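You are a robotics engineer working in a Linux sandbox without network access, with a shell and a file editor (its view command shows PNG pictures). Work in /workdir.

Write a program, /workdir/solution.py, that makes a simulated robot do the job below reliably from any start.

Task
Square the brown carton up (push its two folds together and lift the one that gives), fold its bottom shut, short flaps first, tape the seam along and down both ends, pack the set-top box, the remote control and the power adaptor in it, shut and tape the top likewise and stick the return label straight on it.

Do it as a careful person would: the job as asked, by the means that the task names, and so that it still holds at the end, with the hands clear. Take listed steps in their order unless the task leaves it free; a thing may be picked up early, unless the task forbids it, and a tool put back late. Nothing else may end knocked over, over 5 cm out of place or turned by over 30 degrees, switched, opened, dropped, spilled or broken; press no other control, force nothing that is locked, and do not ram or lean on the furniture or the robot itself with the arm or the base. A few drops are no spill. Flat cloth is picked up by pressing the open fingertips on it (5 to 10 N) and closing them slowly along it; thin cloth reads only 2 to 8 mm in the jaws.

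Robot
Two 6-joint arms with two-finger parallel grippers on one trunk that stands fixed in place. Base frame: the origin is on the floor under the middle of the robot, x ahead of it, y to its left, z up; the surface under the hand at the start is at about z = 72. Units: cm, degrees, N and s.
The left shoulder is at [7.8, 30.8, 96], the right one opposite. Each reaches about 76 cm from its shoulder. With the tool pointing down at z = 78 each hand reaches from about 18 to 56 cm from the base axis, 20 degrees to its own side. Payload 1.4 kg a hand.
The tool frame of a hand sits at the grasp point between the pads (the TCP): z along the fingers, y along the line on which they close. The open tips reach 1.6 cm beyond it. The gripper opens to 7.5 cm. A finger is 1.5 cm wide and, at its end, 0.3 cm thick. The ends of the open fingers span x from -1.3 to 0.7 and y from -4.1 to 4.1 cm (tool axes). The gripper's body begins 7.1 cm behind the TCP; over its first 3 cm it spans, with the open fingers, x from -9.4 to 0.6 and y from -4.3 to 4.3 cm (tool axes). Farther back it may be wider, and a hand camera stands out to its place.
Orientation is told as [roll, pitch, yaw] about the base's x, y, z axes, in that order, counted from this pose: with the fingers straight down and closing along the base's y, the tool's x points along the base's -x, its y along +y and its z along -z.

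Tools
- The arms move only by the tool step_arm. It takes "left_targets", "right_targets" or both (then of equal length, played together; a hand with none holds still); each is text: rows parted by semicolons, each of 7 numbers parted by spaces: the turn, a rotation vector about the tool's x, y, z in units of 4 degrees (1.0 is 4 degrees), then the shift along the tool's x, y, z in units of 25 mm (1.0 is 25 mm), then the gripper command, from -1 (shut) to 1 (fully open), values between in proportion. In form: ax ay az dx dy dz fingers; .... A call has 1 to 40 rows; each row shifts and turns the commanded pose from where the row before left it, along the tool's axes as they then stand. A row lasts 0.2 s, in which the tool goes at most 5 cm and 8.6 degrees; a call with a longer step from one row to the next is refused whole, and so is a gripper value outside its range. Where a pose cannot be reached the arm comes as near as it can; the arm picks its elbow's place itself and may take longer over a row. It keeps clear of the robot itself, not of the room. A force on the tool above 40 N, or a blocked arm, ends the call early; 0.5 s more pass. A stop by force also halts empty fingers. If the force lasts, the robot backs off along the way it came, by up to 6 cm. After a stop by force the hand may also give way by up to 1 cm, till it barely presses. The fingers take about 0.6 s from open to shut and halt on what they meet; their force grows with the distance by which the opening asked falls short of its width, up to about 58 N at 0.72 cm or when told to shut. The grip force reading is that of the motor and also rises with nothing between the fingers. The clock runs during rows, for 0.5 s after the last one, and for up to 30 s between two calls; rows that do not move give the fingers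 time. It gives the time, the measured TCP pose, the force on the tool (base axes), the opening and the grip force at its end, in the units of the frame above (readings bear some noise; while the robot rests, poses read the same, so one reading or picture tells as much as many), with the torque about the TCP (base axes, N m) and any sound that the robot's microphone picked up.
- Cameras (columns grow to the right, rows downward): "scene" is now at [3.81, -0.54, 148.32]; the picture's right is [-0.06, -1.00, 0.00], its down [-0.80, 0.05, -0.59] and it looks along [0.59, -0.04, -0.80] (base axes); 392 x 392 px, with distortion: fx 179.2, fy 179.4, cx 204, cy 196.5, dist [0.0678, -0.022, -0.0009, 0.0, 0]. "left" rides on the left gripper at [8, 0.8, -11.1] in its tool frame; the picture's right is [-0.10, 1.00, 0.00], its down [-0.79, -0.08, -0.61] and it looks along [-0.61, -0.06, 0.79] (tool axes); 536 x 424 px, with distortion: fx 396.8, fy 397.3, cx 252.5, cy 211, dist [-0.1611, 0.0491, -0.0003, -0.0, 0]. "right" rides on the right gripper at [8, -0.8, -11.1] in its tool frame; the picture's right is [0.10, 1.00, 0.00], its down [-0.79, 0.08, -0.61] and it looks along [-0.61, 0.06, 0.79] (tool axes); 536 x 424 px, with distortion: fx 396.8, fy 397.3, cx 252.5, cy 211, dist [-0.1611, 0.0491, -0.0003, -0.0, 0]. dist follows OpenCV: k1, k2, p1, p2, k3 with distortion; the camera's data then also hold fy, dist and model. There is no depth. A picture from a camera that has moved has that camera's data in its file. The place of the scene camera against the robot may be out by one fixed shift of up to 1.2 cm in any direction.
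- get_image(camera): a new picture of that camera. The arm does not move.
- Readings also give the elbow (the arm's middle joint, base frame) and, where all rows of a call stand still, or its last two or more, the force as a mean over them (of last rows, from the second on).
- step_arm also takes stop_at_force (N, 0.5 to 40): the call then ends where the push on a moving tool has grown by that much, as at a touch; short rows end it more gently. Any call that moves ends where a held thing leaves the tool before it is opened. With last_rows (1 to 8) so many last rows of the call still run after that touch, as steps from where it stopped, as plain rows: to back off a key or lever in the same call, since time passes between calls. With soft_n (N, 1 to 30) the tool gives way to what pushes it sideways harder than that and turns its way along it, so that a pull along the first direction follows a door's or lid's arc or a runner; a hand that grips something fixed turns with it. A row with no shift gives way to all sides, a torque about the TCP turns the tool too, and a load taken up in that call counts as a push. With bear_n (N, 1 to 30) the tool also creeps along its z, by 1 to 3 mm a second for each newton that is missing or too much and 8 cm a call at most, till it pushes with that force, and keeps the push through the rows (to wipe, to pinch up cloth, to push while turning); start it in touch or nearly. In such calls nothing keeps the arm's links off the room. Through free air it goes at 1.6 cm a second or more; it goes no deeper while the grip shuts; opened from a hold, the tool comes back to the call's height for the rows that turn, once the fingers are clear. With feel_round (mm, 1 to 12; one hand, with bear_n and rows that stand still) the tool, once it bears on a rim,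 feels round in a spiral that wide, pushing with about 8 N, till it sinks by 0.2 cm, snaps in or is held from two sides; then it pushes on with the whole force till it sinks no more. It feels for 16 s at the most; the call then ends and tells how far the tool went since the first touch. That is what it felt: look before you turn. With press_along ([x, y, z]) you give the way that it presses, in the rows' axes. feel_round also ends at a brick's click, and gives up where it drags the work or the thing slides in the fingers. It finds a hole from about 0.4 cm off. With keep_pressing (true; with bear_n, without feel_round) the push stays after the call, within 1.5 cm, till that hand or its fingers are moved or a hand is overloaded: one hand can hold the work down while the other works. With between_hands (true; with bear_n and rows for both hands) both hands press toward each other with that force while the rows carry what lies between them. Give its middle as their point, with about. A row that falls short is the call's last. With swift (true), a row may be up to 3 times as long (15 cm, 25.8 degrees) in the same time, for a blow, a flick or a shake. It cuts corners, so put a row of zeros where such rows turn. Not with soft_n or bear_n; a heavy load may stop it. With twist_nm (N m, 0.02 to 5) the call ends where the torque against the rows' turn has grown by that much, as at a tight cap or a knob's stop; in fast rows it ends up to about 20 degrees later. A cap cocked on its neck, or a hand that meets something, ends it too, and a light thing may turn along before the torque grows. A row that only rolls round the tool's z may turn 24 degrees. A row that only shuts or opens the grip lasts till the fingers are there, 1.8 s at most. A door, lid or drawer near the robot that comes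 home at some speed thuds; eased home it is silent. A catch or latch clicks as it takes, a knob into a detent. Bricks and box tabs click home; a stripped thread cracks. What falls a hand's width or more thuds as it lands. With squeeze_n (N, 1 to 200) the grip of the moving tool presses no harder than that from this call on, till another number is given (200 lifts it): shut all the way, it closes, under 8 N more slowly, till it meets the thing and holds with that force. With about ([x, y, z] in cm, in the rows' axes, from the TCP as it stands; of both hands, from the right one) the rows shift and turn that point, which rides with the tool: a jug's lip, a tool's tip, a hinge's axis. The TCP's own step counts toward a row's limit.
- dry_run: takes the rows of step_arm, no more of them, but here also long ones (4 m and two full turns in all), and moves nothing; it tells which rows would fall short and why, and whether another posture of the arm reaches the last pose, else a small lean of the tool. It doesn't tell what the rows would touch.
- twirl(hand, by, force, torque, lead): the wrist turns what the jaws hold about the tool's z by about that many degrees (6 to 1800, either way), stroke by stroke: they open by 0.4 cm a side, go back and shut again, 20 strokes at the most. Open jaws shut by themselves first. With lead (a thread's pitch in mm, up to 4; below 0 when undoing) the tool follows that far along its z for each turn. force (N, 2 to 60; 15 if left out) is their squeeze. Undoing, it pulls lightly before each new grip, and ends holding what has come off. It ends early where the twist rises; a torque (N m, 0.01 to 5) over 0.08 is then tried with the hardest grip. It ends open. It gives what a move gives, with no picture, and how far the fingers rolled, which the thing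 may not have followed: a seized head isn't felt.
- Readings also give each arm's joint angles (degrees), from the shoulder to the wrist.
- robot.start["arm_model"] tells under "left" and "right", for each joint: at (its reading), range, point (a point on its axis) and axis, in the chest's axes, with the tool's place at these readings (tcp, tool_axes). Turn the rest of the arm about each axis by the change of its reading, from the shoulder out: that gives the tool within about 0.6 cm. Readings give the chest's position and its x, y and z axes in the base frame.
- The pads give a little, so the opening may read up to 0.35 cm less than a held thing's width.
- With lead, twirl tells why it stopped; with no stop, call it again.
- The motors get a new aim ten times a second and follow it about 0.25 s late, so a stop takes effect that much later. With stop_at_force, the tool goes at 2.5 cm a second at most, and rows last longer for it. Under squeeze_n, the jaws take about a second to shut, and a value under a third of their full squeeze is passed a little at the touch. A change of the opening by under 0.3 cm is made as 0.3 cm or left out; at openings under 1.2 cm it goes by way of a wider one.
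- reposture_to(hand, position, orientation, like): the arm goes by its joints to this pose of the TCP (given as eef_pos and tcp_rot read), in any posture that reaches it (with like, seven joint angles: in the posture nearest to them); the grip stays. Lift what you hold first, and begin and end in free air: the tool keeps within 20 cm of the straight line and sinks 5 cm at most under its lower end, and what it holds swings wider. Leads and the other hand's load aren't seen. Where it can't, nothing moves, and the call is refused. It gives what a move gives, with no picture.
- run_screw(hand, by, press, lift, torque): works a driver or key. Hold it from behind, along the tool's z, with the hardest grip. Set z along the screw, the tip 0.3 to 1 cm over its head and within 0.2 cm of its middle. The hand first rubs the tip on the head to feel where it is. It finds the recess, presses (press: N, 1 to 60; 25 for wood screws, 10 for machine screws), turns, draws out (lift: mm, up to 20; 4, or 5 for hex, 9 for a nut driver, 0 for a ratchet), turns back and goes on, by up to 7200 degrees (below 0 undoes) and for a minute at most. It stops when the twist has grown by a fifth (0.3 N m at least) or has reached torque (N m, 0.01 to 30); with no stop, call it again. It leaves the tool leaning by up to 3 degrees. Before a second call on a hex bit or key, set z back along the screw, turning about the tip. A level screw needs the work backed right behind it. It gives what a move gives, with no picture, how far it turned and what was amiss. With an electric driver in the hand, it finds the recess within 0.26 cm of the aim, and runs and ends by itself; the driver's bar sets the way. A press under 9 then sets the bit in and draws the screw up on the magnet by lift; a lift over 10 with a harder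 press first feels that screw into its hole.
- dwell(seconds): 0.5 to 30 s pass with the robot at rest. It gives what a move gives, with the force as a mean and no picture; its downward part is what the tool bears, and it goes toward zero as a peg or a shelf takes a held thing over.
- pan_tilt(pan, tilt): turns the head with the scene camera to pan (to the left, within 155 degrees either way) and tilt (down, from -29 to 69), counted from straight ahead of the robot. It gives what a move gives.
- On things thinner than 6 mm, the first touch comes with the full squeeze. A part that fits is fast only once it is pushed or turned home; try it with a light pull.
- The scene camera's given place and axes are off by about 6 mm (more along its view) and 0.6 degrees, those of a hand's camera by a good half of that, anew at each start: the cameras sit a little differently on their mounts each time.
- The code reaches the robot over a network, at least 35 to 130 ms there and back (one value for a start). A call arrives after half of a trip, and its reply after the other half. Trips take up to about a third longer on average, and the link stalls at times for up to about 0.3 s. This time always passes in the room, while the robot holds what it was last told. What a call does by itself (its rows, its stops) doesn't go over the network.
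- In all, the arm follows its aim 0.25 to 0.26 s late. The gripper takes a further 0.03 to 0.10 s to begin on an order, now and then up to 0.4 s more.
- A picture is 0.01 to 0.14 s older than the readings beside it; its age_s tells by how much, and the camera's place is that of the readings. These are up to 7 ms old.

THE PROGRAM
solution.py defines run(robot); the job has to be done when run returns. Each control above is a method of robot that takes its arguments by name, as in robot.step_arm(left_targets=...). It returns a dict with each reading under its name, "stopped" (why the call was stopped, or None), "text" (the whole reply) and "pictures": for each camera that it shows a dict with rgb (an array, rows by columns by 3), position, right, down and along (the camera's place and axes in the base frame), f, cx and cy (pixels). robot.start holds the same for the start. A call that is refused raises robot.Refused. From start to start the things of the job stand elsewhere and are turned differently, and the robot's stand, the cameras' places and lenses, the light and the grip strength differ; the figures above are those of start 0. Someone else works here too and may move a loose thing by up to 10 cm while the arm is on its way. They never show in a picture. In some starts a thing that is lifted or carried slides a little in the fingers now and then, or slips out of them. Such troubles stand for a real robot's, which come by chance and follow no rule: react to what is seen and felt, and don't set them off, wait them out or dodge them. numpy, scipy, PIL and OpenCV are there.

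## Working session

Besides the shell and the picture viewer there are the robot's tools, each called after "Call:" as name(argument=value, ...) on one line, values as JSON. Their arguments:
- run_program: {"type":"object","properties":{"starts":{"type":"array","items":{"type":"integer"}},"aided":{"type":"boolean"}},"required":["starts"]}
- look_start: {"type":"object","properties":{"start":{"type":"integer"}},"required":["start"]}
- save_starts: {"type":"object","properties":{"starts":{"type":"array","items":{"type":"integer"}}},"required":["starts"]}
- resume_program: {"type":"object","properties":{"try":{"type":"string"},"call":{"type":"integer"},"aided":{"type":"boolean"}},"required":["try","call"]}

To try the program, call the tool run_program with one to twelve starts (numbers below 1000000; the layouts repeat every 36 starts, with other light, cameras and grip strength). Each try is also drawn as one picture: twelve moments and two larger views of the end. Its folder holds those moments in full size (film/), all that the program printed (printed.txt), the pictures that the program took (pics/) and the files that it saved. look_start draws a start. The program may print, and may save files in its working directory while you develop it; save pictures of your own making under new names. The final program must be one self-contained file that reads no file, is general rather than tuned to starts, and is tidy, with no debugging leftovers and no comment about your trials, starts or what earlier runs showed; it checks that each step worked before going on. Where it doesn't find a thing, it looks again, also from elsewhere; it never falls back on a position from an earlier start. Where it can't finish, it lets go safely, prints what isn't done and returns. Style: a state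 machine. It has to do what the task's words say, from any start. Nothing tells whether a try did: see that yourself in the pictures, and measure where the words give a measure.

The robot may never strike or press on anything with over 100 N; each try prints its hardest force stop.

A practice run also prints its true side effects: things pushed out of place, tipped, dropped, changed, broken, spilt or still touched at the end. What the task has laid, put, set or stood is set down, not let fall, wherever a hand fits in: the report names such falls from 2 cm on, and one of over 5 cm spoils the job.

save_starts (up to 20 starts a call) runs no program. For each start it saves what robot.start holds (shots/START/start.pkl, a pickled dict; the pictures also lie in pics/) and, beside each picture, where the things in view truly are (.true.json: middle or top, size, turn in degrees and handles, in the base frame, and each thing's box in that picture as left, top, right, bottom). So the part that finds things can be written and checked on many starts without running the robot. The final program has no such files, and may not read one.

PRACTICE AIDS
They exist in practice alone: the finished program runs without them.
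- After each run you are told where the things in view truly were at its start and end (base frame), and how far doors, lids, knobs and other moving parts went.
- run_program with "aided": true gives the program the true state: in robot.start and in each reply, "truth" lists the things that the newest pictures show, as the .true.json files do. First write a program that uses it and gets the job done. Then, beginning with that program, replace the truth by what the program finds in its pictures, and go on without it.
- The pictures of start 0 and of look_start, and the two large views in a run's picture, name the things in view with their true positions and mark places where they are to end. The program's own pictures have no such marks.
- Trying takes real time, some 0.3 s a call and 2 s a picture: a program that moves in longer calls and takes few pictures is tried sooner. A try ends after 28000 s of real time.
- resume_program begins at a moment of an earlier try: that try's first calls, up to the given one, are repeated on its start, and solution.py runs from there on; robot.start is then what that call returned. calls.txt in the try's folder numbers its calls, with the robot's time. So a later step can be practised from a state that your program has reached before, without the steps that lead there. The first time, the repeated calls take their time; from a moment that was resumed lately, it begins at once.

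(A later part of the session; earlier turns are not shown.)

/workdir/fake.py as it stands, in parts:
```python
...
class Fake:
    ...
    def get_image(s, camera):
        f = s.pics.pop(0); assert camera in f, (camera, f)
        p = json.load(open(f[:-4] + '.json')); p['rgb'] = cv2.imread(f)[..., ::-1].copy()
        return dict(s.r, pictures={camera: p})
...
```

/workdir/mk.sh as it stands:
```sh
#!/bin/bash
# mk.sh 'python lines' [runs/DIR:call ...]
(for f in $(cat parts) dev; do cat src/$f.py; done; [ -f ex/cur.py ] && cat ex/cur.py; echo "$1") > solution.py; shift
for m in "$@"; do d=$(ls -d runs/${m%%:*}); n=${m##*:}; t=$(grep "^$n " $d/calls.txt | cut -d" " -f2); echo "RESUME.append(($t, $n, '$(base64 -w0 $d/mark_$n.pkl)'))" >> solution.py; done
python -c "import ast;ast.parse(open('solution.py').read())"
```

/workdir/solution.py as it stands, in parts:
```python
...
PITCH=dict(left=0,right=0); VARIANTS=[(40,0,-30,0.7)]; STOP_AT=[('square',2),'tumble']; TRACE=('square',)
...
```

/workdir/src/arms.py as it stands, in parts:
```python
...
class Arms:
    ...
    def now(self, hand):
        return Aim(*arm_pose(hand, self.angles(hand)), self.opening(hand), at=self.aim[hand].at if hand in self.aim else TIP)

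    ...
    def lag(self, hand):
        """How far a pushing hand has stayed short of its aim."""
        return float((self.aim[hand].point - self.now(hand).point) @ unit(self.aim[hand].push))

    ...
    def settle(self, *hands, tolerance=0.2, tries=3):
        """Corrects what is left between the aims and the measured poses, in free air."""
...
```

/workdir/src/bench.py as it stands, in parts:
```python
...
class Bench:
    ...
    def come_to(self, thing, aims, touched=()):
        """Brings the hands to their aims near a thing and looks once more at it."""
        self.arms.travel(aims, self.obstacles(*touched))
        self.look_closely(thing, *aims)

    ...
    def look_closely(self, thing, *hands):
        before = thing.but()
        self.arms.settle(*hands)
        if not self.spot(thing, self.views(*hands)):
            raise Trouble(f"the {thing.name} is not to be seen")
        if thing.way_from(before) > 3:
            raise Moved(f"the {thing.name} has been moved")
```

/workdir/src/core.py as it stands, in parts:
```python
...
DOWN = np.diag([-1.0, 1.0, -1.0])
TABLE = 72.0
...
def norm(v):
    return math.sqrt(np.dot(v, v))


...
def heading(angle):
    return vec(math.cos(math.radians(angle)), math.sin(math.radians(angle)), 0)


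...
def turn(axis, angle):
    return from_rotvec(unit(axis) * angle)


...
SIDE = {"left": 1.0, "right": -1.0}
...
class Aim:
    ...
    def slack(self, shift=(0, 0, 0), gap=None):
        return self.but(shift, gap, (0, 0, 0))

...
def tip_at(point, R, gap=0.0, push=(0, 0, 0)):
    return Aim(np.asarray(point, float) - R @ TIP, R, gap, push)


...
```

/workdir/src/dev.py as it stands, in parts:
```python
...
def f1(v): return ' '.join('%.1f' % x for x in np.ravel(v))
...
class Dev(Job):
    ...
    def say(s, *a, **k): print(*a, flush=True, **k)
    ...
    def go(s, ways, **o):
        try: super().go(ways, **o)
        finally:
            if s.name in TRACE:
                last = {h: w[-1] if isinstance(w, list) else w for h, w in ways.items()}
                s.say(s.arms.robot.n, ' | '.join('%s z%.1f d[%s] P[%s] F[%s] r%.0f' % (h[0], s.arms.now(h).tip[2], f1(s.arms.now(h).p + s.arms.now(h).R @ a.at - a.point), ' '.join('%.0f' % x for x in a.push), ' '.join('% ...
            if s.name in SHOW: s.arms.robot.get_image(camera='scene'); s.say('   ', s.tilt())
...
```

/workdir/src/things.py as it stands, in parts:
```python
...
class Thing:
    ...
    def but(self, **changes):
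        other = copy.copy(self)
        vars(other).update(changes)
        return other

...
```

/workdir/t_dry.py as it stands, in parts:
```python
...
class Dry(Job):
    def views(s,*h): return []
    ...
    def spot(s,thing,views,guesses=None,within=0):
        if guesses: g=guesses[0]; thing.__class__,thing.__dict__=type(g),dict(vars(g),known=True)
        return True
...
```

Call:
resume_program(try="081_start0", call=67, aided=true)

```text
start 0: the program ran to its end; ended at 128 s after 37 calls; force stops 0; side effects: none; picture: runs/092_start0/film.png
truly, at the start (base frame, cm): brown carton middle [39.0, -19.2, 72.2], turned -83.0 degrees; set-top box middle [38.2, 1.4, 73.4], turned -180.0 degrees; brown carton inside top [34.8, -19.7, 79.8], turned -83.0 degrees; remote control middle [46.2, 11.0, 73.0], turned 36.0 degrees; power adaptor middle [52.3, -1.2, 73.5], turned 46.0 degrees; return label middle [67.7, 4.7, 79.5], turned -96.0 degrees; brown carton left bottom flap middle [30.4, -16.7, 72.8], turned to 0.0 degrees (shut 90.0, open 0.0); brown carton left wall middle [38.6, -15.8, 72.8], turned to 2.0 degrees (shut 90.0, open 0.0); brown carton front bottom flap middle [30.4, -20.2, 72.2], turned to 0.0 degrees (shut 90.0, open 0.0); brown carton left top flap middle [46.8, -14.8, 72.8], turned to 0.0 degrees (shut 90.0, open 0.0); brown carton back bottom flap middle [32.1, -35.1, 73.1], turned to 0.0 degrees (shut 90.0, open 0.0); brown carton front top flap middle [47.6, -18.3, 72.2], turned to 0.0 degrees (shut 90.0, open 0.0); brown carton back wall middle [40.7, -34.1, 73.1], turned to 178.0 degrees (shut 90.0, open 0.0); brown carton back top flap middle [49.3, -33.2, 73.1], turned to 0.0 degrees (shut 90.0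, open 0.0); blue tape gun middle [52.7, -55.8, 74.9], turned 0.0 degrees
truly, at the end (base frame, cm): brown carton middle [39.1, -18.0, 72.2], turned -84.0 degrees; set-top box middle [38.2, 1.4, 73.4], turned -180.0 degrees; brown carton inside top [34.9, -18.4, 79.8], turned -84.0 degrees; remote control middle [46.2, 11.0, 73.0], turned 36.0 degrees; power adaptor middle [52.3, -1.2, 73.5], turned 46.0 degrees; return label middle [67.7, 4.7, 79.5], turned -96.0 degrees; brown carton right wall middle [40.9, -36.5, 72.4], turned to 2.0 degrees (shut 90.0, open 0.0); brown carton left wall middle [38.8, -14.5, 72.8], turned to 2.0 degrees (shut 90.0, open 0.0); brown carton left bottom flap middle [30.6, -15.3, 72.8], turned to 0.0 degrees (shut 90.0, open 0.0); brown carton right bottom flap middle [32.7, -37.2, 72.4], turned to -0.0 degrees (shut 90.0, open 0.0); brown carton back wall middle [40.6, -32.9, 73.1], turned to 178.0 degrees (shut 90.0, open 0.0); brown carton left top flap middle [47.0, -13.7, 72.8], turned to 0.0 degrees (shut 90.0, open 0.0); brown carton front bottom flap middle [30.5, -18.8, 72.2], turned to -0.0 degrees (shut 90.0, open 0.0); brown carton back top flap middle [49.1, -32.1, 73.1], turned to 0.0 degrees (shut 90.0, open 0.0); brown carton back bottom flap middle [32.0, -33.8, 73.1], turned to 0.0 degrees (shut 90.0, open 0.0); brown carton front top flap middle [47.7, -17.2, 72.2], turned to -0.0 degrees (shut 90.0, open 0.0)
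truly, parts that move: brown carton left bottom flap turns from 90 (shut) to 0 (open) degrees: 0 at the start, 0 to 0 on the way, 0 at the end; brown carton left wall turns from 90 (shut) to 0 (open) degrees: 2 at the start, 2 to 2 on the way, 2 at the end; brown carton front bottom flap turns from 90 (shut) to 0 (open) degrees: 0 at the start, 0 to 0 on the way, -0 at the end; brown carton left top flap turns from 90 (shut) to 0 (open) degrees: 0 at the start, 0 to 0 on the way, 0 at the end; brown carton back bottom flap turns from 90 (shut) to 0 (open) degrees: 0 at the start, 0 to 0 on the way, 0 at the end; brown carton front top flap turns from 90 (shut) to 0 (open) degrees: 0 at the start, 0 to 0 on the way, -0 at the end; brown carton back wall turns from 90 (shut) to 0 (open) degrees: 178 at the start, 178 to 178 on the way, 178 at the end; brown carton back top flap turns from 90 (shut) to 0 (open) degrees: 0 at the start, 0 to 0 on the way, 0 at the end
75 l z74.3 d[-0.1 0.2 -0.0] P[0 -0 0] F[-5 3 3] r0 | r z74.6 d[0.1 -0.1 0.5] P[0 0 0] F[2 -2 1] r1
78 l z71.8 d[-0.4 0.3 -0.2] P[-0 -0 -2] F[-1 2 6] r2 | r z72.3 d[-0.0 -0.0 0.5] P[-0 -0 -2] F[-6 4 5] r0
79 r z72.7 d[-0.5 0.3 -0.6] P[0 0 0] F[1 -0 -1] r1
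80 r z72.6 d[-0.4 0.4 -0.4] P[0 0 0] F[3 -2 -0] r1
84 r z72.6 d[-0.2 0.1 -0.4] P[0 0 0] F[8 -7 -4] r0
85 l z71.9 d[-0.5 0.2 0.1] P[0 -3 -3] F[-4 6 7] r2 | r z72.7 d[-0.3 0.4 -0.3] P[-0 3 0] F[4 -5 -2] r1
86 l z71.9 d[-0.5 0.1 0.1] P[1 -9 -4] F[-3 10 6] r2 | r z72.7 d[-0.4 0.6 -0.3] P[-1 9 0] F[-0 -8 -1] r2
87 l z71.9 d[-0.5 0.1 0.1] P[1 -9 -4] F[-3 10 7] r2 | r z75.7 d[-0.6 0.8 0.2] P[-1 9 1] F[0 -8 -2] r3
89 l z71.9 d[-0.5 0.1 0.1] P[1 -8 -4] F[-4 10 7] r2 | r z72.9 d[-0.4 0.6 -0.1] P[-1 8 0] F[-2 -6 1] r2
90 l z72.0 d[-0.4 0.0 0.2] P[1 -13 -5] F[-3 14 7] r1 | r z72.6 d[-0.5 0.8 -0.4] P[-1 13 0] F[-2 -11 1] r2
91 l z71.9 d[-0.4 0.0 0.1] P[1 -13 -5] F[-3 14 7] r1 | r z75.9 d[-0.7 0.9 0.4] P[-1 13 2] F[-1 -11 -1] r3
93 l z71.9 d[-0.4 0.1 0.1] P[1 -8 -4] F[-4 11 7] r1 | r z72.8 d[-0.5 0.6 -0.2] P[-1 8 0] F[4 -10 -0] r2
94 l z72.0 d[-0.3 -0.1 0.2] P[2 -17 -5] F[-3 18 6] r1 | r z72.7 d[-0.7 0.9 -0.3] P[-2 17 0] F[-2 -13 1] r2
95 l z72.0 d[-0.3 -0.1 0.2] P[2 -17 -5] F[-5 18 7] r1 | r z76.3 d[-0.9 1.1 0.8] P[-2 17 2] F[0 -15 -1] r3
97 l z71.9 d[-0.3 0.1 0.1] P[1 -8 -4] F[-1 8 5] r1 | r z72.9 d[-0.6 0.6 -0.1] P[-1 8 0] F[-3 -7 1] r2
98 l z72.0 d[-0.2 -0.2 0.2] P[2 -21 -6] F[-5 23 10] r1 | r z72.8 d[-0.8 1.0 -0.2] P[-2 21 0] F[1 -20 -0] r3
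99 l z72.0 d[-0.2 -0.2 0.2] P[2 -21 -6] F[-6 22 8] r1 | r z76.4 d[-0.9 1.2 0.9] P[-2 21 2] F[4 -21 -0] r4
101 l z71.9 d[-0.3 0.1 0.1] P[1 -8 -4] F[-4 10 6] r1 | r z72.8 d[-0.7 0.5 -0.2] P[-1 8 0] F[2 -9 0] r2
40 0.00 -30 0.7 z0.38 13/8:2 16/11:2 20/15:2 24/21:2 raised -0.5 0.9
102 l z71.9 d[-0.3 0.1 0.1] P[0 -3 -3] F[0 2 4] r1 | r z72.6 d[-0.6 0.4 -0.4] P[-0 3 0] F[-0 -2 -0] r2
103 l z71.9 d[-0.0 -0.0 0.1] P[0 -0 0] F[2 -0 0] r1 | r z73.0 d[-0.0 -0.1 -0.0] P[0 0 0] F[-7 6 2] r1
104 l z73.8 d[-0.2 -0.1 -0.0] P[0 -0 0] F[3 -4 -4] r1 | r z74.4 d[-0.3 0.2 -0.6] P[0 0 0] F[-0 0 -3] r2
67 square: flat e[-0.1 0.0 -0.8] w2
Not done: square the carton up, shut and tape its bottom, pack the set-top box, pack the remote control, pack the power adaptor, shut and tape its top, stick the label on, put the tape gun back
```

```bash
cd /workdir; cat > ex/sq.py <<'E'
def _sq(s):
    arms, flat = s.arms, s.carton
    raised = dict.fromkeys(SIDE, 0.0)
    def aim(hand, off=0.0, up=0.0, push=0.0, lf=0.0):
        along = heading(flat.yaw); lean = ll if hand == 'left' else rl
        tip = flat.at + TABLE * Z + (raised[hand] + up + (0.3 if hand == 'left' else 0.1 + lf)) * Z - SIDE[hand] * ((18.8 if hand == 'left' or rl < 0 else 19) + off) * along
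        f = push * along * SIDE[hand] + (-BIAS * push * Z if hand == 'left' else push * (lf + 0.5) / 37 * Z + 0.5 * (lf > 0) * Z)
        return tip_at(tip, turn(Z, flat.yaw + 90) @ turn(X, -lean) @ turn(Y, -PITCH[hand]) @ DOWN, 0, push=f)
    both = lambda **k: {h: aim(h, **k) for h in SIDE}
    last = None
    for ll, rl, h in VARIANTS:
        along = heading(flat.yaw)
        if last != (ll, rl):
            raised = dict.fromkeys(SIDE, 0.0)
            if last is None: s.come_to(flat, both(off=1.3, up=5))
            else: s.go(both(off=1.3, up=5)); s.look_closely(flat, *SIDE)
            along = heading(flat.yaw); last = (ll, rl)
            s.go(both(off=1.2, up=2), speed=2); arms.settle(*SIDE)
            s.go({k: a.but(push=-2.5 * Z) for k, a in both(off=1.2, up=-0.3).items()}, speed=0.7, hold=1)
            z0 = {k: arms.now(k).tip[2] for k in SIDE}
            for k, a in both().items(): raised[k] = float(np.clip(z0[k] - a.tip[2], -0.8, 0.8)) + 0.15 * (k == 'right')
            s.say('lean', ll, rl, f1(list(z0.values())))
        s.go({'left': aim('left', 1.0, h), 'right': aim('right', 1.0)}, speed=0.7)
        for _ in range(6):
            e = arms.now('left').tip[2] - z0['left'] - h
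            if abs(e) < 0.06: break
            s.go({'left': arms.aim['left'].but(-np.clip(1.0 * e, -0.3, 0.3) * Z)}, speed=0.7)
        hs = [arms.now('left').tip[2] - z0['left']]
        L = arms.aim['left']
        left = lambda push: L.but(push=aim('left', push=push).push)
        flat.at = flat.at - 1.0 * along
        s.go({'right': aim('right')}, speed=0.7)
        s.go({'right': aim('right', push=2)}, speed=0.7); hs.append(arms.now('left').tip[2] - z0['left'])
        out = []
        for push in PUSHES:
            s.go({'left': left(push), 'right': aim('right', push=push)}, hold=1)
            if arms.lag('left') + arms.lag('right') < -2.5: out.append('slip'); break
            s.go({'left': left(push), 'right': aim('right', push=push, lf=1.2)}, speed=0.7, hold=1); arms.robot.get_image(camera='scene'); T = arms.robot.T
            w = 180 - T['brown carton back wall']['now'] if 'brown carton back wall' in T else T['brown carton left wall']['now']
            hs.append(arms.now('left').tip[2] - z0['left'])
            out.append('%.0f/%.0f:%.0f' % (norm(arms.reply['left_force']), -arms.reply['right_force'][1], w))
            if w > 3 or arms.lag('left') + arms.lag('right') < -2.5: break
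        s.say(' h', ' '.join('%.2f' % x for x in hs), ' '.join(out))
        s.go({'left': left(3), 'right': aim('right', push=3)}, speed=0.7); s.go({'right': aim('right', 2.2), 'left': L.slack()}, speed=0.7)
        if 'slip' in out: s.go({'left': aim('left', 0.5, 1)}, speed=0.7)
        s.go({'left': aim('left', 0.5)}, speed=0.7)
        flat.at = flat.at + 1.0 * along
        s.go({'left': aim('left')}, speed=0.7)
Dev.square = _sq; _sq.__name__ = 'square'
E
cp ex/sq.py ex/cur.py; ./mk.sh "PITCH=dict(left=0,right=0); BIAS=0.05; PUSHES=(13,20); VARIANTS=[(35,20,h) for h in (0.05,0.15,0.25,0.35,0.45,0.55)]+[(50,20,h) for h in (0.05,0.15,0.25,0.35,0.45)]; STOP_AT=[('square',2),'tumble']" 081_start0:67
```

```text
(no output)
```

Call:
resume_program(try="081_start0", call=67, aided=true)

```text
start 0: the program ran to its end; ended at 121 s after 29 calls; force stops 0; side effects: rt carton is still touched; rt carton back is still touched; picture: runs/093_start0/film.png
truly, at the start (base frame, cm): brown carton middle [39.0, -19.2, 72.2], turned -83.0 degrees; set-top box middle [38.2, 1.4, 73.4], turned -180.0 degrees; brown carton inside top [34.8, -19.7, 79.8], turned -83.0 degrees; remote control middle [46.2, 11.0, 73.0], turned 36.0 degrees; power adaptor middle [52.3, -1.2, 73.5], turned 46.0 degrees; return label middle [67.7, 4.7, 79.5], turned -96.0 degrees; brown carton left bottom flap middle [30.4, -16.7, 72.8], turned to 0.0 degrees (shut 90.0, open 0.0); brown carton left wall middle [38.6, -15.8, 72.8], turned to 2.0 degrees (shut 90.0, open 0.0); brown carton front bottom flap middle [30.4, -20.2, 72.2], turned to 0.0 degrees (shut 90.0, open 0.0); brown carton left top flap middle [46.8, -14.8, 72.8], turned to 0.0 degrees (shut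 90.0, open 0.0); brown carton back bottom flap middle [32.1, -35.1, 73.1], turned to 0.0 degrees (shut 90.0, open 0.0); brown carton front top flap middle [47.6, -18.3, 72.2], turned to 0.0 degrees (shut 90.0, open 0.0); brown carton back wall middle [40.7, -34.1, 73.1], turned to 178.0 degrees (shut 90.0, open 0.0); brown carton back top flap middle [49.3, -33.2, 73.1], turned to 0.0 degrees (shut 90.0, open 0.0); blue tape gun middle [52.7, -55.8, 74.9], turned 0.0 degrees
truly, at the end (base frame, cm): brown carton middle [38.9, -18.5, 72.2], turned -84.0 degrees; set-top box middle [38.2, 1.4, 73.4], turned -180.0 degrees; brown carton inside top [34.7, -18.9, 79.8], turned -84.0 degrees; remote control middle [46.2, 11.0, 73.0], turned 36.0 degrees; power adaptor middle [52.3, -1.2, 73.5], turned 46.0 degrees; return label middle [67.7, 4.7, 79.5], turned -96.0 degrees; brown carton left wall middle [38.5, -15.0, 72.8], turned to 2.0 degrees (shut 90.0, open 0.0); brown carton back wall middle [40.5, -33.4, 73.1], turned to 178.0 degrees (shut 90.0, open 0.0); brown carton left bottom flap middle [30.3, -15.8, 72.8], turned to 0.0 degrees (shut 90.0, open 0.0); brown carton left top flap middle [46.7, -14.1, 72.8], turned to 0.0 degrees (shut 90.0, open 0.0); brown carton back top flap middle [49.0, -32.5, 73.1], turned to 0.0 degrees (shut 90.0, open 0.0); brown carton back bottom flap middle [31.9, -34.3, 73.1], turned to 0.0 degrees (shut 90.0, open 0.0); brown carton front bottom flap middle [30.3, -19.4, 72.2], turned to 0.0 degrees (shut 90.0, open 0.0); brown carton front top flap middle [47.5, -17.6, 72.2], turned to 0.0 degrees (shut 90.0, open 0.0); blue tape gun middle [47.6, -64.1, 74.9], turned 15.0 degrees; label feeder middle [71.0, 4.3, 75.7],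 turned -96.0 degrees
truly, parts that move: brown carton left bottom flap turns from 90 (shut) to 0 (open) degrees: 0 at the start, 0 to 0 on the way, 0 at the end; brown carton left wall turns from 90 (shut) to 0 (open) degrees: 2 at the start, 2 to 7.6 on the way, 2 at the end; brown carton front bottom flap turns from 90 (shut) to 0 (open) degrees: 0 at the start, 0 to 0 on the way, 0 at the end; brown carton left top flap turns from 90 (shut) to 0 (open) degrees: 0 at the start, 0 to 0 on the way, 0 at the end; brown carton back bottom flap turns from 90 (shut) to 0 (open) degrees: 0 at the start, 0 to 0 on the way, 0 at the end; brown carton front top flap turns from 90 (shut) to 0 (open) degrees: 0 at the start, 0 to 0 on the way, 0 at the end; brown carton back wall turns from 90 (shut) to 0 (open) degrees: 178 at the start, 172.4 to 178 on the way, 178 at the end; brown carton back top flap turns from 90 (shut) to 0 (open) degrees: 0 at the start, 0 to 0 on the way, 0 at the end
lean 35 20 71.8 72.2
 h 0.07 0.07 0.25 0.36 16/14:2 22/19:8
STOP 96 row 4 (left hand): the arm was blocked (hand on something outside)
square: an arm was stopped
gave up
67 square: flat e[0.1 0.2 -0.6] w2
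Not done: square the carton up, shut and tape its bottom, pack the set-top box, pack the remote control, pack the power adaptor, shut and tape its top, stick the label on, put the tape gun back
```

```bash
cd /workdir; cat >> ex/sq.py <<'E'
_go = Dev.go
def _go2(s, ways, **o):
    try: _go(s, ways, **o)
    except Trouble: _go(s, ways, **o)
Dev.go = _go2
E
cp ex/sq.py ex/cur.py; ./mk.sh "PITCH=dict(left=0,right=0); BIAS=0.05; PUSHES=(13,20); VARIANTS=[(35,20,h) for h in (0.05,0.15,0.25,0.35,0.45,0.55)]+[(50,20,h) for h in (0.05,0.15,0.25,0.35,0.45)]; STOP_AT=[('square',2),'tumble']" 081_start0:67
```

```text
(no output)
```

Call:
resume_program(try="081_start0", call=67, aided=true)

```text
start 0: the program ran to its end; ended at 189 s after 98 calls; force stops 0; side effects: none; picture: runs/094_start0/film.png
truly, at the start (base frame, cm): brown carton middle [39.0, -19.2, 72.2], turned -83.0 degrees; set-top box middle [38.2, 1.4, 73.4], turned -180.0 degrees; brown carton inside top [34.8, -19.7, 79.8], turned -83.0 degrees; remote control middle [46.2, 11.0, 73.0], turned 36.0 degrees; power adaptor middle [52.3, -1.2, 73.5], turned 46.0 degrees; return label middle [67.7, 4.7, 79.5], turned -96.0 degrees; brown carton left bottom flap middle [30.4, -16.7, 72.8], turned to 0.0 degrees (shut 90.0, open 0.0); brown carton left wall middle [38.6, -15.8, 72.8], turned to 2.0 degrees (shut 90.0, open 0.0); brown carton front bottom flap middle [30.4, -20.2, 72.2], turned to 0.0 degrees (shut 90.0, open 0.0); brown carton left top flap middle [46.8, -14.8, 72.8], turned to 0.0 degrees (shut 90.0, open 0.0); brown carton back bottom flap middle [32.1, -35.1, 73.1], turned to 0.0 degrees (shut 90.0, open 0.0); brown carton front top flap middle [47.6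, -18.3, 72.2], turned to 0.0 degrees (shut 90.0, open 0.0); brown carton back wall middle [40.7, -34.1, 73.1], turned to 178.0 degrees (shut 90.0, open 0.0); brown carton back top flap middle [49.3, -33.2, 73.1], turned to 0.0 degrees (shut 90.0, open 0.0); blue tape gun middle [52.7, -55.8, 74.9], turned 0.0 degrees
truly, at the end (base frame, cm): brown carton middle [34.9, -24.3, 72.2], turned -74.0 degrees; set-top box middle [38.2, 1.4, 73.4], turned -180.0 degrees; brown carton inside top [30.8, -25.5, 79.8], turned -74.0 degrees; remote control middle [46.2, 11.0, 73.0], turned 36.0 degrees; power adaptor middle [52.3, -1.0, 73.5], turned 46.0 degrees; return label middle [67.7, 4.7, 79.5], turned -96.0 degrees; brown carton back wall middle [39.0, -38.8, 73.1], turned to 178.0 degrees (shut 90.0, open 0.0); brown carton back top flap middle [47.3, -36.4, 73.1], turned to 0.0 degrees (shut 90.0, open 0.0); brown carton back bottom flap middle [30.7, -41.1, 73.1], turned to 0.0 degrees (shut 90.0, open 0.0); brown carton left top flap middle [41.9, -18.7, 72.8], turned to 0.1 degrees (shut 90.0, open 0.0); brown carton left wall middle [33.9, -21.0, 72.8], turned to 2.0 degrees (shut 90.0, open 0.0); brown carton front top flap middle [43.2, -22.0, 72.2], turned to 0.0 degrees (shut 90.0, open 0.0); blue tape gun middle [47.6, -64.1, 74.9], turned 15.0 degrees; brown carton left bottom flap middle [26.0, -23.2, 72.8], turned to 0.0 degrees (shut 90.0, open 0.0); brown carton front bottom flap middle [26.6, -26.7, 72.2], turned to 0.0 degrees (shut 90.0, open 0.0); label feeder middle [71.0, 4.3, 75.7], turned -96.0 degrees
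truly, parts that move: brown carton left bottom flap turns from 90 (shut) to 0 (open) degrees: 0 at the start, 0 to 0 on the way, 0 at the end; brown carton left wall turns from 90 (shut) to 0 (open) degrees: 2 at the start, 2 to 7.2 on the way, 2 at the end; brown carton front bottom flap turns from 90 (shut) to 0 (open) degrees: 0 at the start, 0 to 0 on the way, 0 at the end; brown carton left top flap turns from 90 (shut) to 0 (open) degrees: 0 at the start, 0 to 0.1 on the way, 0.1 at the end; brown carton back bottom flap turns from 90 (shut) to 0 (open) degrees: 0 at the start, 0 to 0 on the way, 0 at the end; brown carton front top flap turns from 90 (shut) to 0 (open) degrees: 0 at the start, 0 to 0 on the way, 0 at the end; brown carton back wall turns from 90 (shut) to 0 (open) degrees: 178 at the start, 172.8 to 178 on the way, 178 at the end; brown carton back top flap turns from 90 (shut) to 0 (open) degrees: 0 at the start, 0 to 0 on the way, 0 at the end
lean 35 20 71.8 72.2
 h 0.05 0.05 0.25 0.32 17/12:2 26/19:7
STOP 101 row 3 (left hand): the arm was blocked
 h 0.16 0.15 0.32 7.92 8/13:2 2/5:2
 h 0.19 0.19 slip
 h 0.38 0.38 slip
 h 0.32 0.31 slip
 h 0.59 0.61 slip
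square: the carton has been moved
gave up
67 square: flat e[-0.1 0.1 -1.5] w2
Not done: square the carton up, shut and tape its bottom, pack the set-top box, pack the remote control, pack the power adaptor, shut and tape its top, stick the label on, put the tape gun back
```

```bash
cd /workdir; cat > ex/sq.py <<'E'
def _sq(s):
    arms, flat = s.arms, s.carton
    raised = dict.fromkeys(SIDE, 0.0)
    def aim(hand, off=0.0, up=0.0, push=0.0, lf=0.0):
        along = heading(flat.yaw); lean = ll if hand == 'left' else rl
        tip = flat.at + TABLE * Z + (raised[hand] + up + 0.2 + lf * (hand == 'right')) * Z - SIDE[hand] * (18.8 + off) * along
        f = push * along * SIDE[hand] + ((-BIAS * push - 1.0 * (push > 0)) * Z if hand == 'left' else push * (lf + 0.5) / 37 * Z + 0.5 * (lf > 0) * Z)
        return tip_at(tip, turn(Z, flat.yaw + 90) @ turn(X, -lean) @ turn(Y, -PITCH[hand]) @ DOWN, 0, push=f)
    both = lambda **k: {h: aim(h, **k) for h in SIDE}
    last = None
    for ll, rl, h in VARIANTS:
        along = heading(flat.yaw)
        if last != (ll, rl):
            raised = dict.fromkeys(SIDE, 0.0)
            if last is None: s.come_to(flat, both(off=1.3, up=5))
            else: s.go(both(off=1.3, up=5)); arms.settle(*SIDE); s.spot(flat, s.views(*SIDE))
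            along = heading(flat.yaw); last = (ll, rl)
            s.go(both(off=1.2, up=2), speed=2); arms.settle(*SIDE)
            s.go({k: a.but(push=-2.5 * Z) for k, a in both(off=1.2, up=-0.3).items()}, speed=0.7, hold=1)
            z0 = {k: arms.now(k).tip[2] for k in SIDE}
            for k, a in both().items(): raised[k] = float(np.clip(z0[k] - a.tip[2], -0.8, 0.8))
            s.say('lean', ll, rl, f1(list(z0.values())))
        s.go({'left': aim('left', 0.9), 'right': aim('right', 0.5, h)}, speed=0.7); up = h
        for _ in range(6):
            e = arms.now('right').tip[2] - z0['right'] - h
            if abs(e) < 0.07: break
            up -= np.clip(1.0 * e, -0.3, 0.3)
            s.go({'right': aim('right', 0.5, up)}, speed=0.7)
        hs = [arms.now('right').tip[2] - z0['right']]
        flat.at = flat.at + 0.5 * along; up0 = up
        s.go({'left': aim('left', 0, 0.2)}, speed=0.7)
        s.go({'left': aim('left', push=3), 'right': aim('right', 0, up, push=3)}, speed=0.7); hs.append(arms.now('right').tip[2] - z0['right'])
        out = []
        for push in PUSHES:
            s.go({'left': aim('left', push=push), 'right': aim('right', 0, up, push=push)}, hold=1)
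            if arms.lag('left') + arms.lag('right') < -2.5: out.append('slip'); break
            s.go({'right': aim('right', 0, up, push=push, lf=1.0)}, speed=0.7, hold=1); arms.robot.get_image(camera='scene'); T = arms.robot.T
            w = 180 - T['brown carton back wall']['now'] if 'brown carton back wall' in T else T['brown carton left wall']['now']
            out.append('%.0f/%.0f:%.0f' % (norm(arms.reply['left_force']), -arms.reply['right_force'][1], w))
            if w > 3 or arms.lag('left') + arms.lag('right') < -2.5: break
        s.say(' h', ' '.join('%.2f' % x for x in hs), ' '.join(out), 'l%.2f' % (arms.now('left').tip[2] - z0['left']))
        s.go({'left': aim('left', push=3), 'right': aim('right', 0, up, push=3)}, speed=0.7); s.go({'left': aim('left', 1.5, 0.3), 'right': aim('right', 0.3, up)}, speed=0.7)
        if 'slip' in out: last = 0; continue
        flat.at = flat.at - 0.5 * along
        s.go({'right': aim('right', 0, 0.5)}, speed=0.7)
Dev.square = _sq; _sq.__name__ = 'square'
_go = Dev.go
def _go2(s, ways, **o):
    try: _go(s, ways, **o)
    except Trouble: _go(s, ways, **o)
Dev.go = _go2
E
cp ex/sq.py ex/cur.py; ./mk.sh "PITCH=dict(left=0,right=10); BIAS=0.12; PUSHES=(10,15,20); VARIANTS=[(38,-30,h) for h in (0.2,0.35,0.5,0.65,0.8,0.95)]; STOP_AT=[('square',2),'tumble']" 081_start0:67
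```

```text
(no output)
```

Call:
resume_program(try="081_start0", call=67, aided=true)

```text
start 0: the program ran to its end; ended at 182 s after 97 calls; force stops 0; side effects: rt carton right is still touched; picture: runs/095_start0/film.png
truly, at the start (base frame, cm): brown carton middle [39.0, -19.2, 72.2], turned -83.0 degrees; set-top box middle [38.2, 1.4, 73.4], turned -180.0 degrees; brown carton inside top [34.8, -19.7, 79.8], turned -83.0 degrees; remote control middle [46.2, 11.0, 73.0], turned 36.0 degrees; power adaptor middle [52.3, -1.2, 73.5], turned 46.0 degrees; return label middle [67.7, 4.7, 79.5], turned -96.0 degrees; brown carton left bottom flap middle [30.4, -16.7, 72.8], turned to 0.0 degrees (shut 90.0, open 0.0); brown carton left wall middle [38.6, -15.8, 72.8], turned to 2.0 degrees (shut 90.0, open 0.0); brown carton front bottom flap middle [30.4, -20.2, 72.2], turned to 0.0 degrees (shut 90.0, open 0.0); brown carton left top flap middle [46.8, -14.8, 72.8], turned to 0.0 degrees (shut 90.0, open 0.0); brown carton back bottom flap middle [32.1, -35.1, 73.1], turned to 0.0 degrees (shut 90.0, open 0.0); brown carton front top flap middle [47.6, -18.3, 72.2], turned to 0.0 degrees (shut 90.0, open 0.0); brown carton back wall middle [40.7, -34.1, 73.1], turned to 178.0 degrees (shut 90.0, open 0.0); brown carton back top flap middle [49.3, -33.2, 73.1], turned to 0.0 degrees (shut 90.0, open 0.0); blue tape gun middle [52.7, -55.8, 74.9], turned 0.0 degrees
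truly, at the end (base frame, cm): brown carton middle [37.7, -19.5, 72.2], turned -84.0 degrees; set-top box middle [38.2, 1.4, 73.4], turned -180.0 degrees; brown carton inside top [33.6, -19.9, 79.8], turned -84.0 degrees; remote control middle [46.2, 11.0, 73.0], turned 36.0 degrees; power adaptor middle [52.3, -1.2, 73.5], turned 46.0 degrees; return label middle [67.7, 4.7, 79.5], turned -96.0 degrees; brown carton right wall middle [39.6, -37.9, 72.4], turned to 2.0 degrees (shut 90.0, open 0.0); brown carton left wall middle [37.4, -16.0, 72.8], turned to 2.0 degrees (shut 90.0, open 0.0); brown carton left top flap middle [45.6, -15.2, 72.8], turned to 0.0 degrees (shut 90.0, open 0.0); brown carton back wall middle [39.2, -34.4, 73.1], turned to 178.0 degrees (shut 90.0, open 0.0); brown carton right bottom flap middle [31.4, -38.7, 72.4], turned to 0.0 degrees (shut 90.0, open 0.0); brown carton left bottom flap middle [29.2, -16.8, 72.8], turned to 0.0 degrees (shut 90.0, open 0.0); brown carton back top flap middle [47.8, -33.6, 73.1], turned to 0.0 degrees (shut 90.0, open 0.0); brown carton front top flap middle [46.3, -18.7, 72.2], turned to 0.1 degrees (shut 90.0, open 0.0); brown carton back bottom flap middle [30.6, -35.3, 73.1], turned to 0.0 degrees (shut 90.0, open 0.0); brown carton front bottom flap middle [29.2, -20.4, 72.2], turned to 0.0 degrees (shut 90.0, open 0.0)
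truly, parts that move: brown carton left bottom flap turns from 90 (shut) to 0 (open) degrees: 0 at the start, 0 to 0 on the way, 0 at the end; brown carton left wall turns from 90 (shut) to 0 (open) degrees: 2 at the start, 2 to 5.5 on the way, 2 at the end; brown carton front bottom flap turns from 90 (shut) to 0 (open) degrees: 0 at the start, 0 to 0 on the way, 0 at the end; brown carton left top flap turns from 90 (shut) to 0 (open) degrees: 0 at the start, 0 to 0 on the way, 0 at the end; brown carton back bottom flap turns from 90 (shut) to 0 (open) degrees: 0 at the start, 0 to 0 on the way, 0 at the end; brown carton front top flap turns from 90 (shut) to 0 (open) degrees: 0 at the start, 0 to 0.1 on the way, 0.1 at the end; brown carton back wall turns from 90 (shut) to 0 (open) degrees: 178 at the start, 174.5 to 178 on the way, 178 at the end; brown carton back top flap turns from 90 (shut) to 0 (open) degrees: 0 at the start, 0 to 0 on the way, 0 at the end
lean 38 -30 71.8 72.4
 h 0.21 0.26 16/12:2 20/15:2 22/19:2 l0.30
 h 0.33 0.27 13/10:2 17/15:2 23/18:2 l0.31
 h 0.53 0.50 14/8:2 18/15:2 21/18:2 l0.30
 h 0.63 0.60 15/8:2 19/16:2 22/21:2 l0.30
 h 0.83 0.89 16/10:6 l0.33
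 h 0.95 0.93 13/10:4 l0.20
67 square: flat e[1.4 0.2 -0.5] w2
Not done: square the carton up, shut and tape its bottom, pack the set-top box, pack the remote control, pack the power adaptor, shut and tape its top, stick the label on, put the tape gun back
```

```bash
cd /workdir; ./mk.sh "PITCH=dict(left=0,right=10); BIAS=0.12; PUSHES=(10,15,20); VARIANTS=[(38,-30,h) for h in (0.7,0.8,0.9,1.0,1.1,1.2,1.3)]; STOP_AT=[('square',2),'tumble']" 081_start0:67 081_start3:80
```

```text
(no output)
```

Call:
resume_program(try="081_start3", call=80, aided=true)

```text
start 3: the program ran to its end; ended at 260 s after 142 calls; force stops 0; side effects: rt gun on the floor; rt carton back is still touched; picture: runs/096_start3/film.png
truly, at the start (base frame, cm): brown carton middle [49.0, -8.7, 72.2], turned -90.0 degrees; set-top box middle [41.5, 9.3, 73.4], turned -4.0 degrees; brown carton inside top [44.8, -8.7, 79.8], turned -90.0 degrees; remote control middle [44.9, 19.2, 73.0], turned -18.0 degrees; power adaptor middle [53.1, 9.0, 73.5], turned -86.0 degrees; return label middle [63.8, 12.8, 79.5], turned -90.0 degrees; brown carton left bottom flap middle [40.8, -5.2, 72.8], turned to 0.0 degrees (shut 90.0, open 0.0); brown carton front bottom flap middle [40.4, -8.7, 72.2], turned to 0.0 degrees (shut 90.0, open 0.0); brown carton back bottom flap middle [40.4, -23.7, 73.1], turned to 0.0 degrees (shut 90.0, open 0.0); brown carton left wall middle [49.0, -5.2, 72.8], turned to 2.0 degrees (shut 90.0, open 0.0); brown carton back wall middle [49.0, -23.7, 73.1], turned to 178.0 degrees (shut 90.0, open 0.0); brown carton left top flap middle [57.2, -5.2, 72.8], turned to 0.0 degrees (shut 90.0, open 0.0); brown carton front top flap middle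 [57.6, -8.7, 72.2], turned to 0.0 degrees (shut 90.0, open 0.0); brown carton back top flap middle [57.6, -23.7, 73.1], turned to 0.0 degrees (shut 90.0, open 0.0)
truly, at the end (base frame, cm): brown carton middle [44.2, -31.7, 72.6], turned -91.0 degrees; set-top box middle [41.5, 9.3, 73.4], turned -4.0 degrees; brown carton inside top [39.9, -31.9, 80.2], turned -91.0 degrees; return label middle [63.8, 12.8, 79.5], turned -90.0 degrees; brown carton right wall middle [43.7, -50.2, 72.2], turned to 2.0 degrees (shut 90.0, open 0.0); brown carton back wall middle [43.8, -46.7, 72.9], turned to 178.0 degrees (shut 90.0, open 0.0); brown carton right top flap middle [51.9, -50.4, 72.2], turned to 0.1 degrees (shut 90.0, open 0.0); brown carton right bottom flap middle [35.5, -50.0, 72.2], turned to 0.1 degrees (shut 90.0, open 0.0); brown carton back top flap middle [52.4, -46.9, 72.9], turned to 0.0 degrees (shut 90.0, open 0.0); brown carton back bottom flap middle [35.2, -46.5, 72.9], turned to 0.0 degrees (shut 90.0, open 0.0); brown carton left wall middle [44.2, -28.2, 73.3], turned to 2.0 degrees (shut 90.0, open 0.0); brown carton left bottom flap middle [36.0, -28.0, 73.3], turned to 0.1 degrees (shut 90.0, open 0.0); brown carton left top flap middle [52.5, -28.4, 73.3], turned to 0.0 degrees (shut 90.0, open 0.0); brown carton front bottom flap middle [35.5, -31.5, 72.6], turned to 0.1 degrees (shut 90.0, open 0.0); label feeder middle [67.1, 12.8, 75.7], turned -90.0 degrees; sealing ring middle [79.3, -74.8, 72.4], turned 90.0 degrees
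truly, parts that move: brown carton left bottom flap turns from 90 (shut) to 0 (open) degrees: 0 at the start, 0 to 0.1 on the way, 0.1 at the end; brown carton front bottom flap turns from 90 (shut) to 0 (open) degrees: 0 at the start, 0 to 0.1 on the way, 0.1 at the end; brown carton back bottom flap turns from 90 (shut) to 0 (open) degrees: 0 at the start, 0 to 0 on the way, 0 at the end; brown carton left wall turns from 90 (shut) to 0 (open) degrees: 2 at the start, 2 to 6.4 on the way, 2 at the end; brown carton back wall turns from 90 (shut) to 0 (open) degrees: 178 at the start, 173.6 to 178 on the way, 178 at the end; brown carton left top flap turns from 90 (shut) to 0 (open) degrees: 0 at the start, 0 to 0 on the way, 0 at the end; brown carton front top flap turns from 90 (shut) to 0 (open) degrees: 0 at the start, 0 to 0 on the way, 0 at the end; brown carton back top flap turns from 90 (shut) to 0 (open) degrees: 0 at the start, 0 to 0 on the way, 0 at the end
lean 38 -30 71.8 72.5
 h 0.67 0.87 16/9:2 18/14:6 l0.24
 h 0.78 0.94 slip l0.93
lean 38 -30 71.9 74.1
 h 0.45 0.56 slip l2.05
lean 38 -30 71.9 75.0
 h 0.21 0.25 slip l1.21
lean 38 -30 72.0 74.6
 h 0.37 0.62 slip l1.97
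  #187 right arm can: row 1 (row 1: joint 4 at its end (1 is at the shoul
lean 38 -30 72.1 74.1
 h 0.17 0.18 slip l2.25
#207 thud; lean 38 -30 72.1 72.4
 h 1.27 2.23 slip l1.08
80 square: flat e[0.7 3.4 0.2] w2
Not done: square the carton up, shut and tape its bottom, pack the set-top box, pack the remote control, pack the power adaptor, shut and tape its top, stick the label on, put the tape gun back
```

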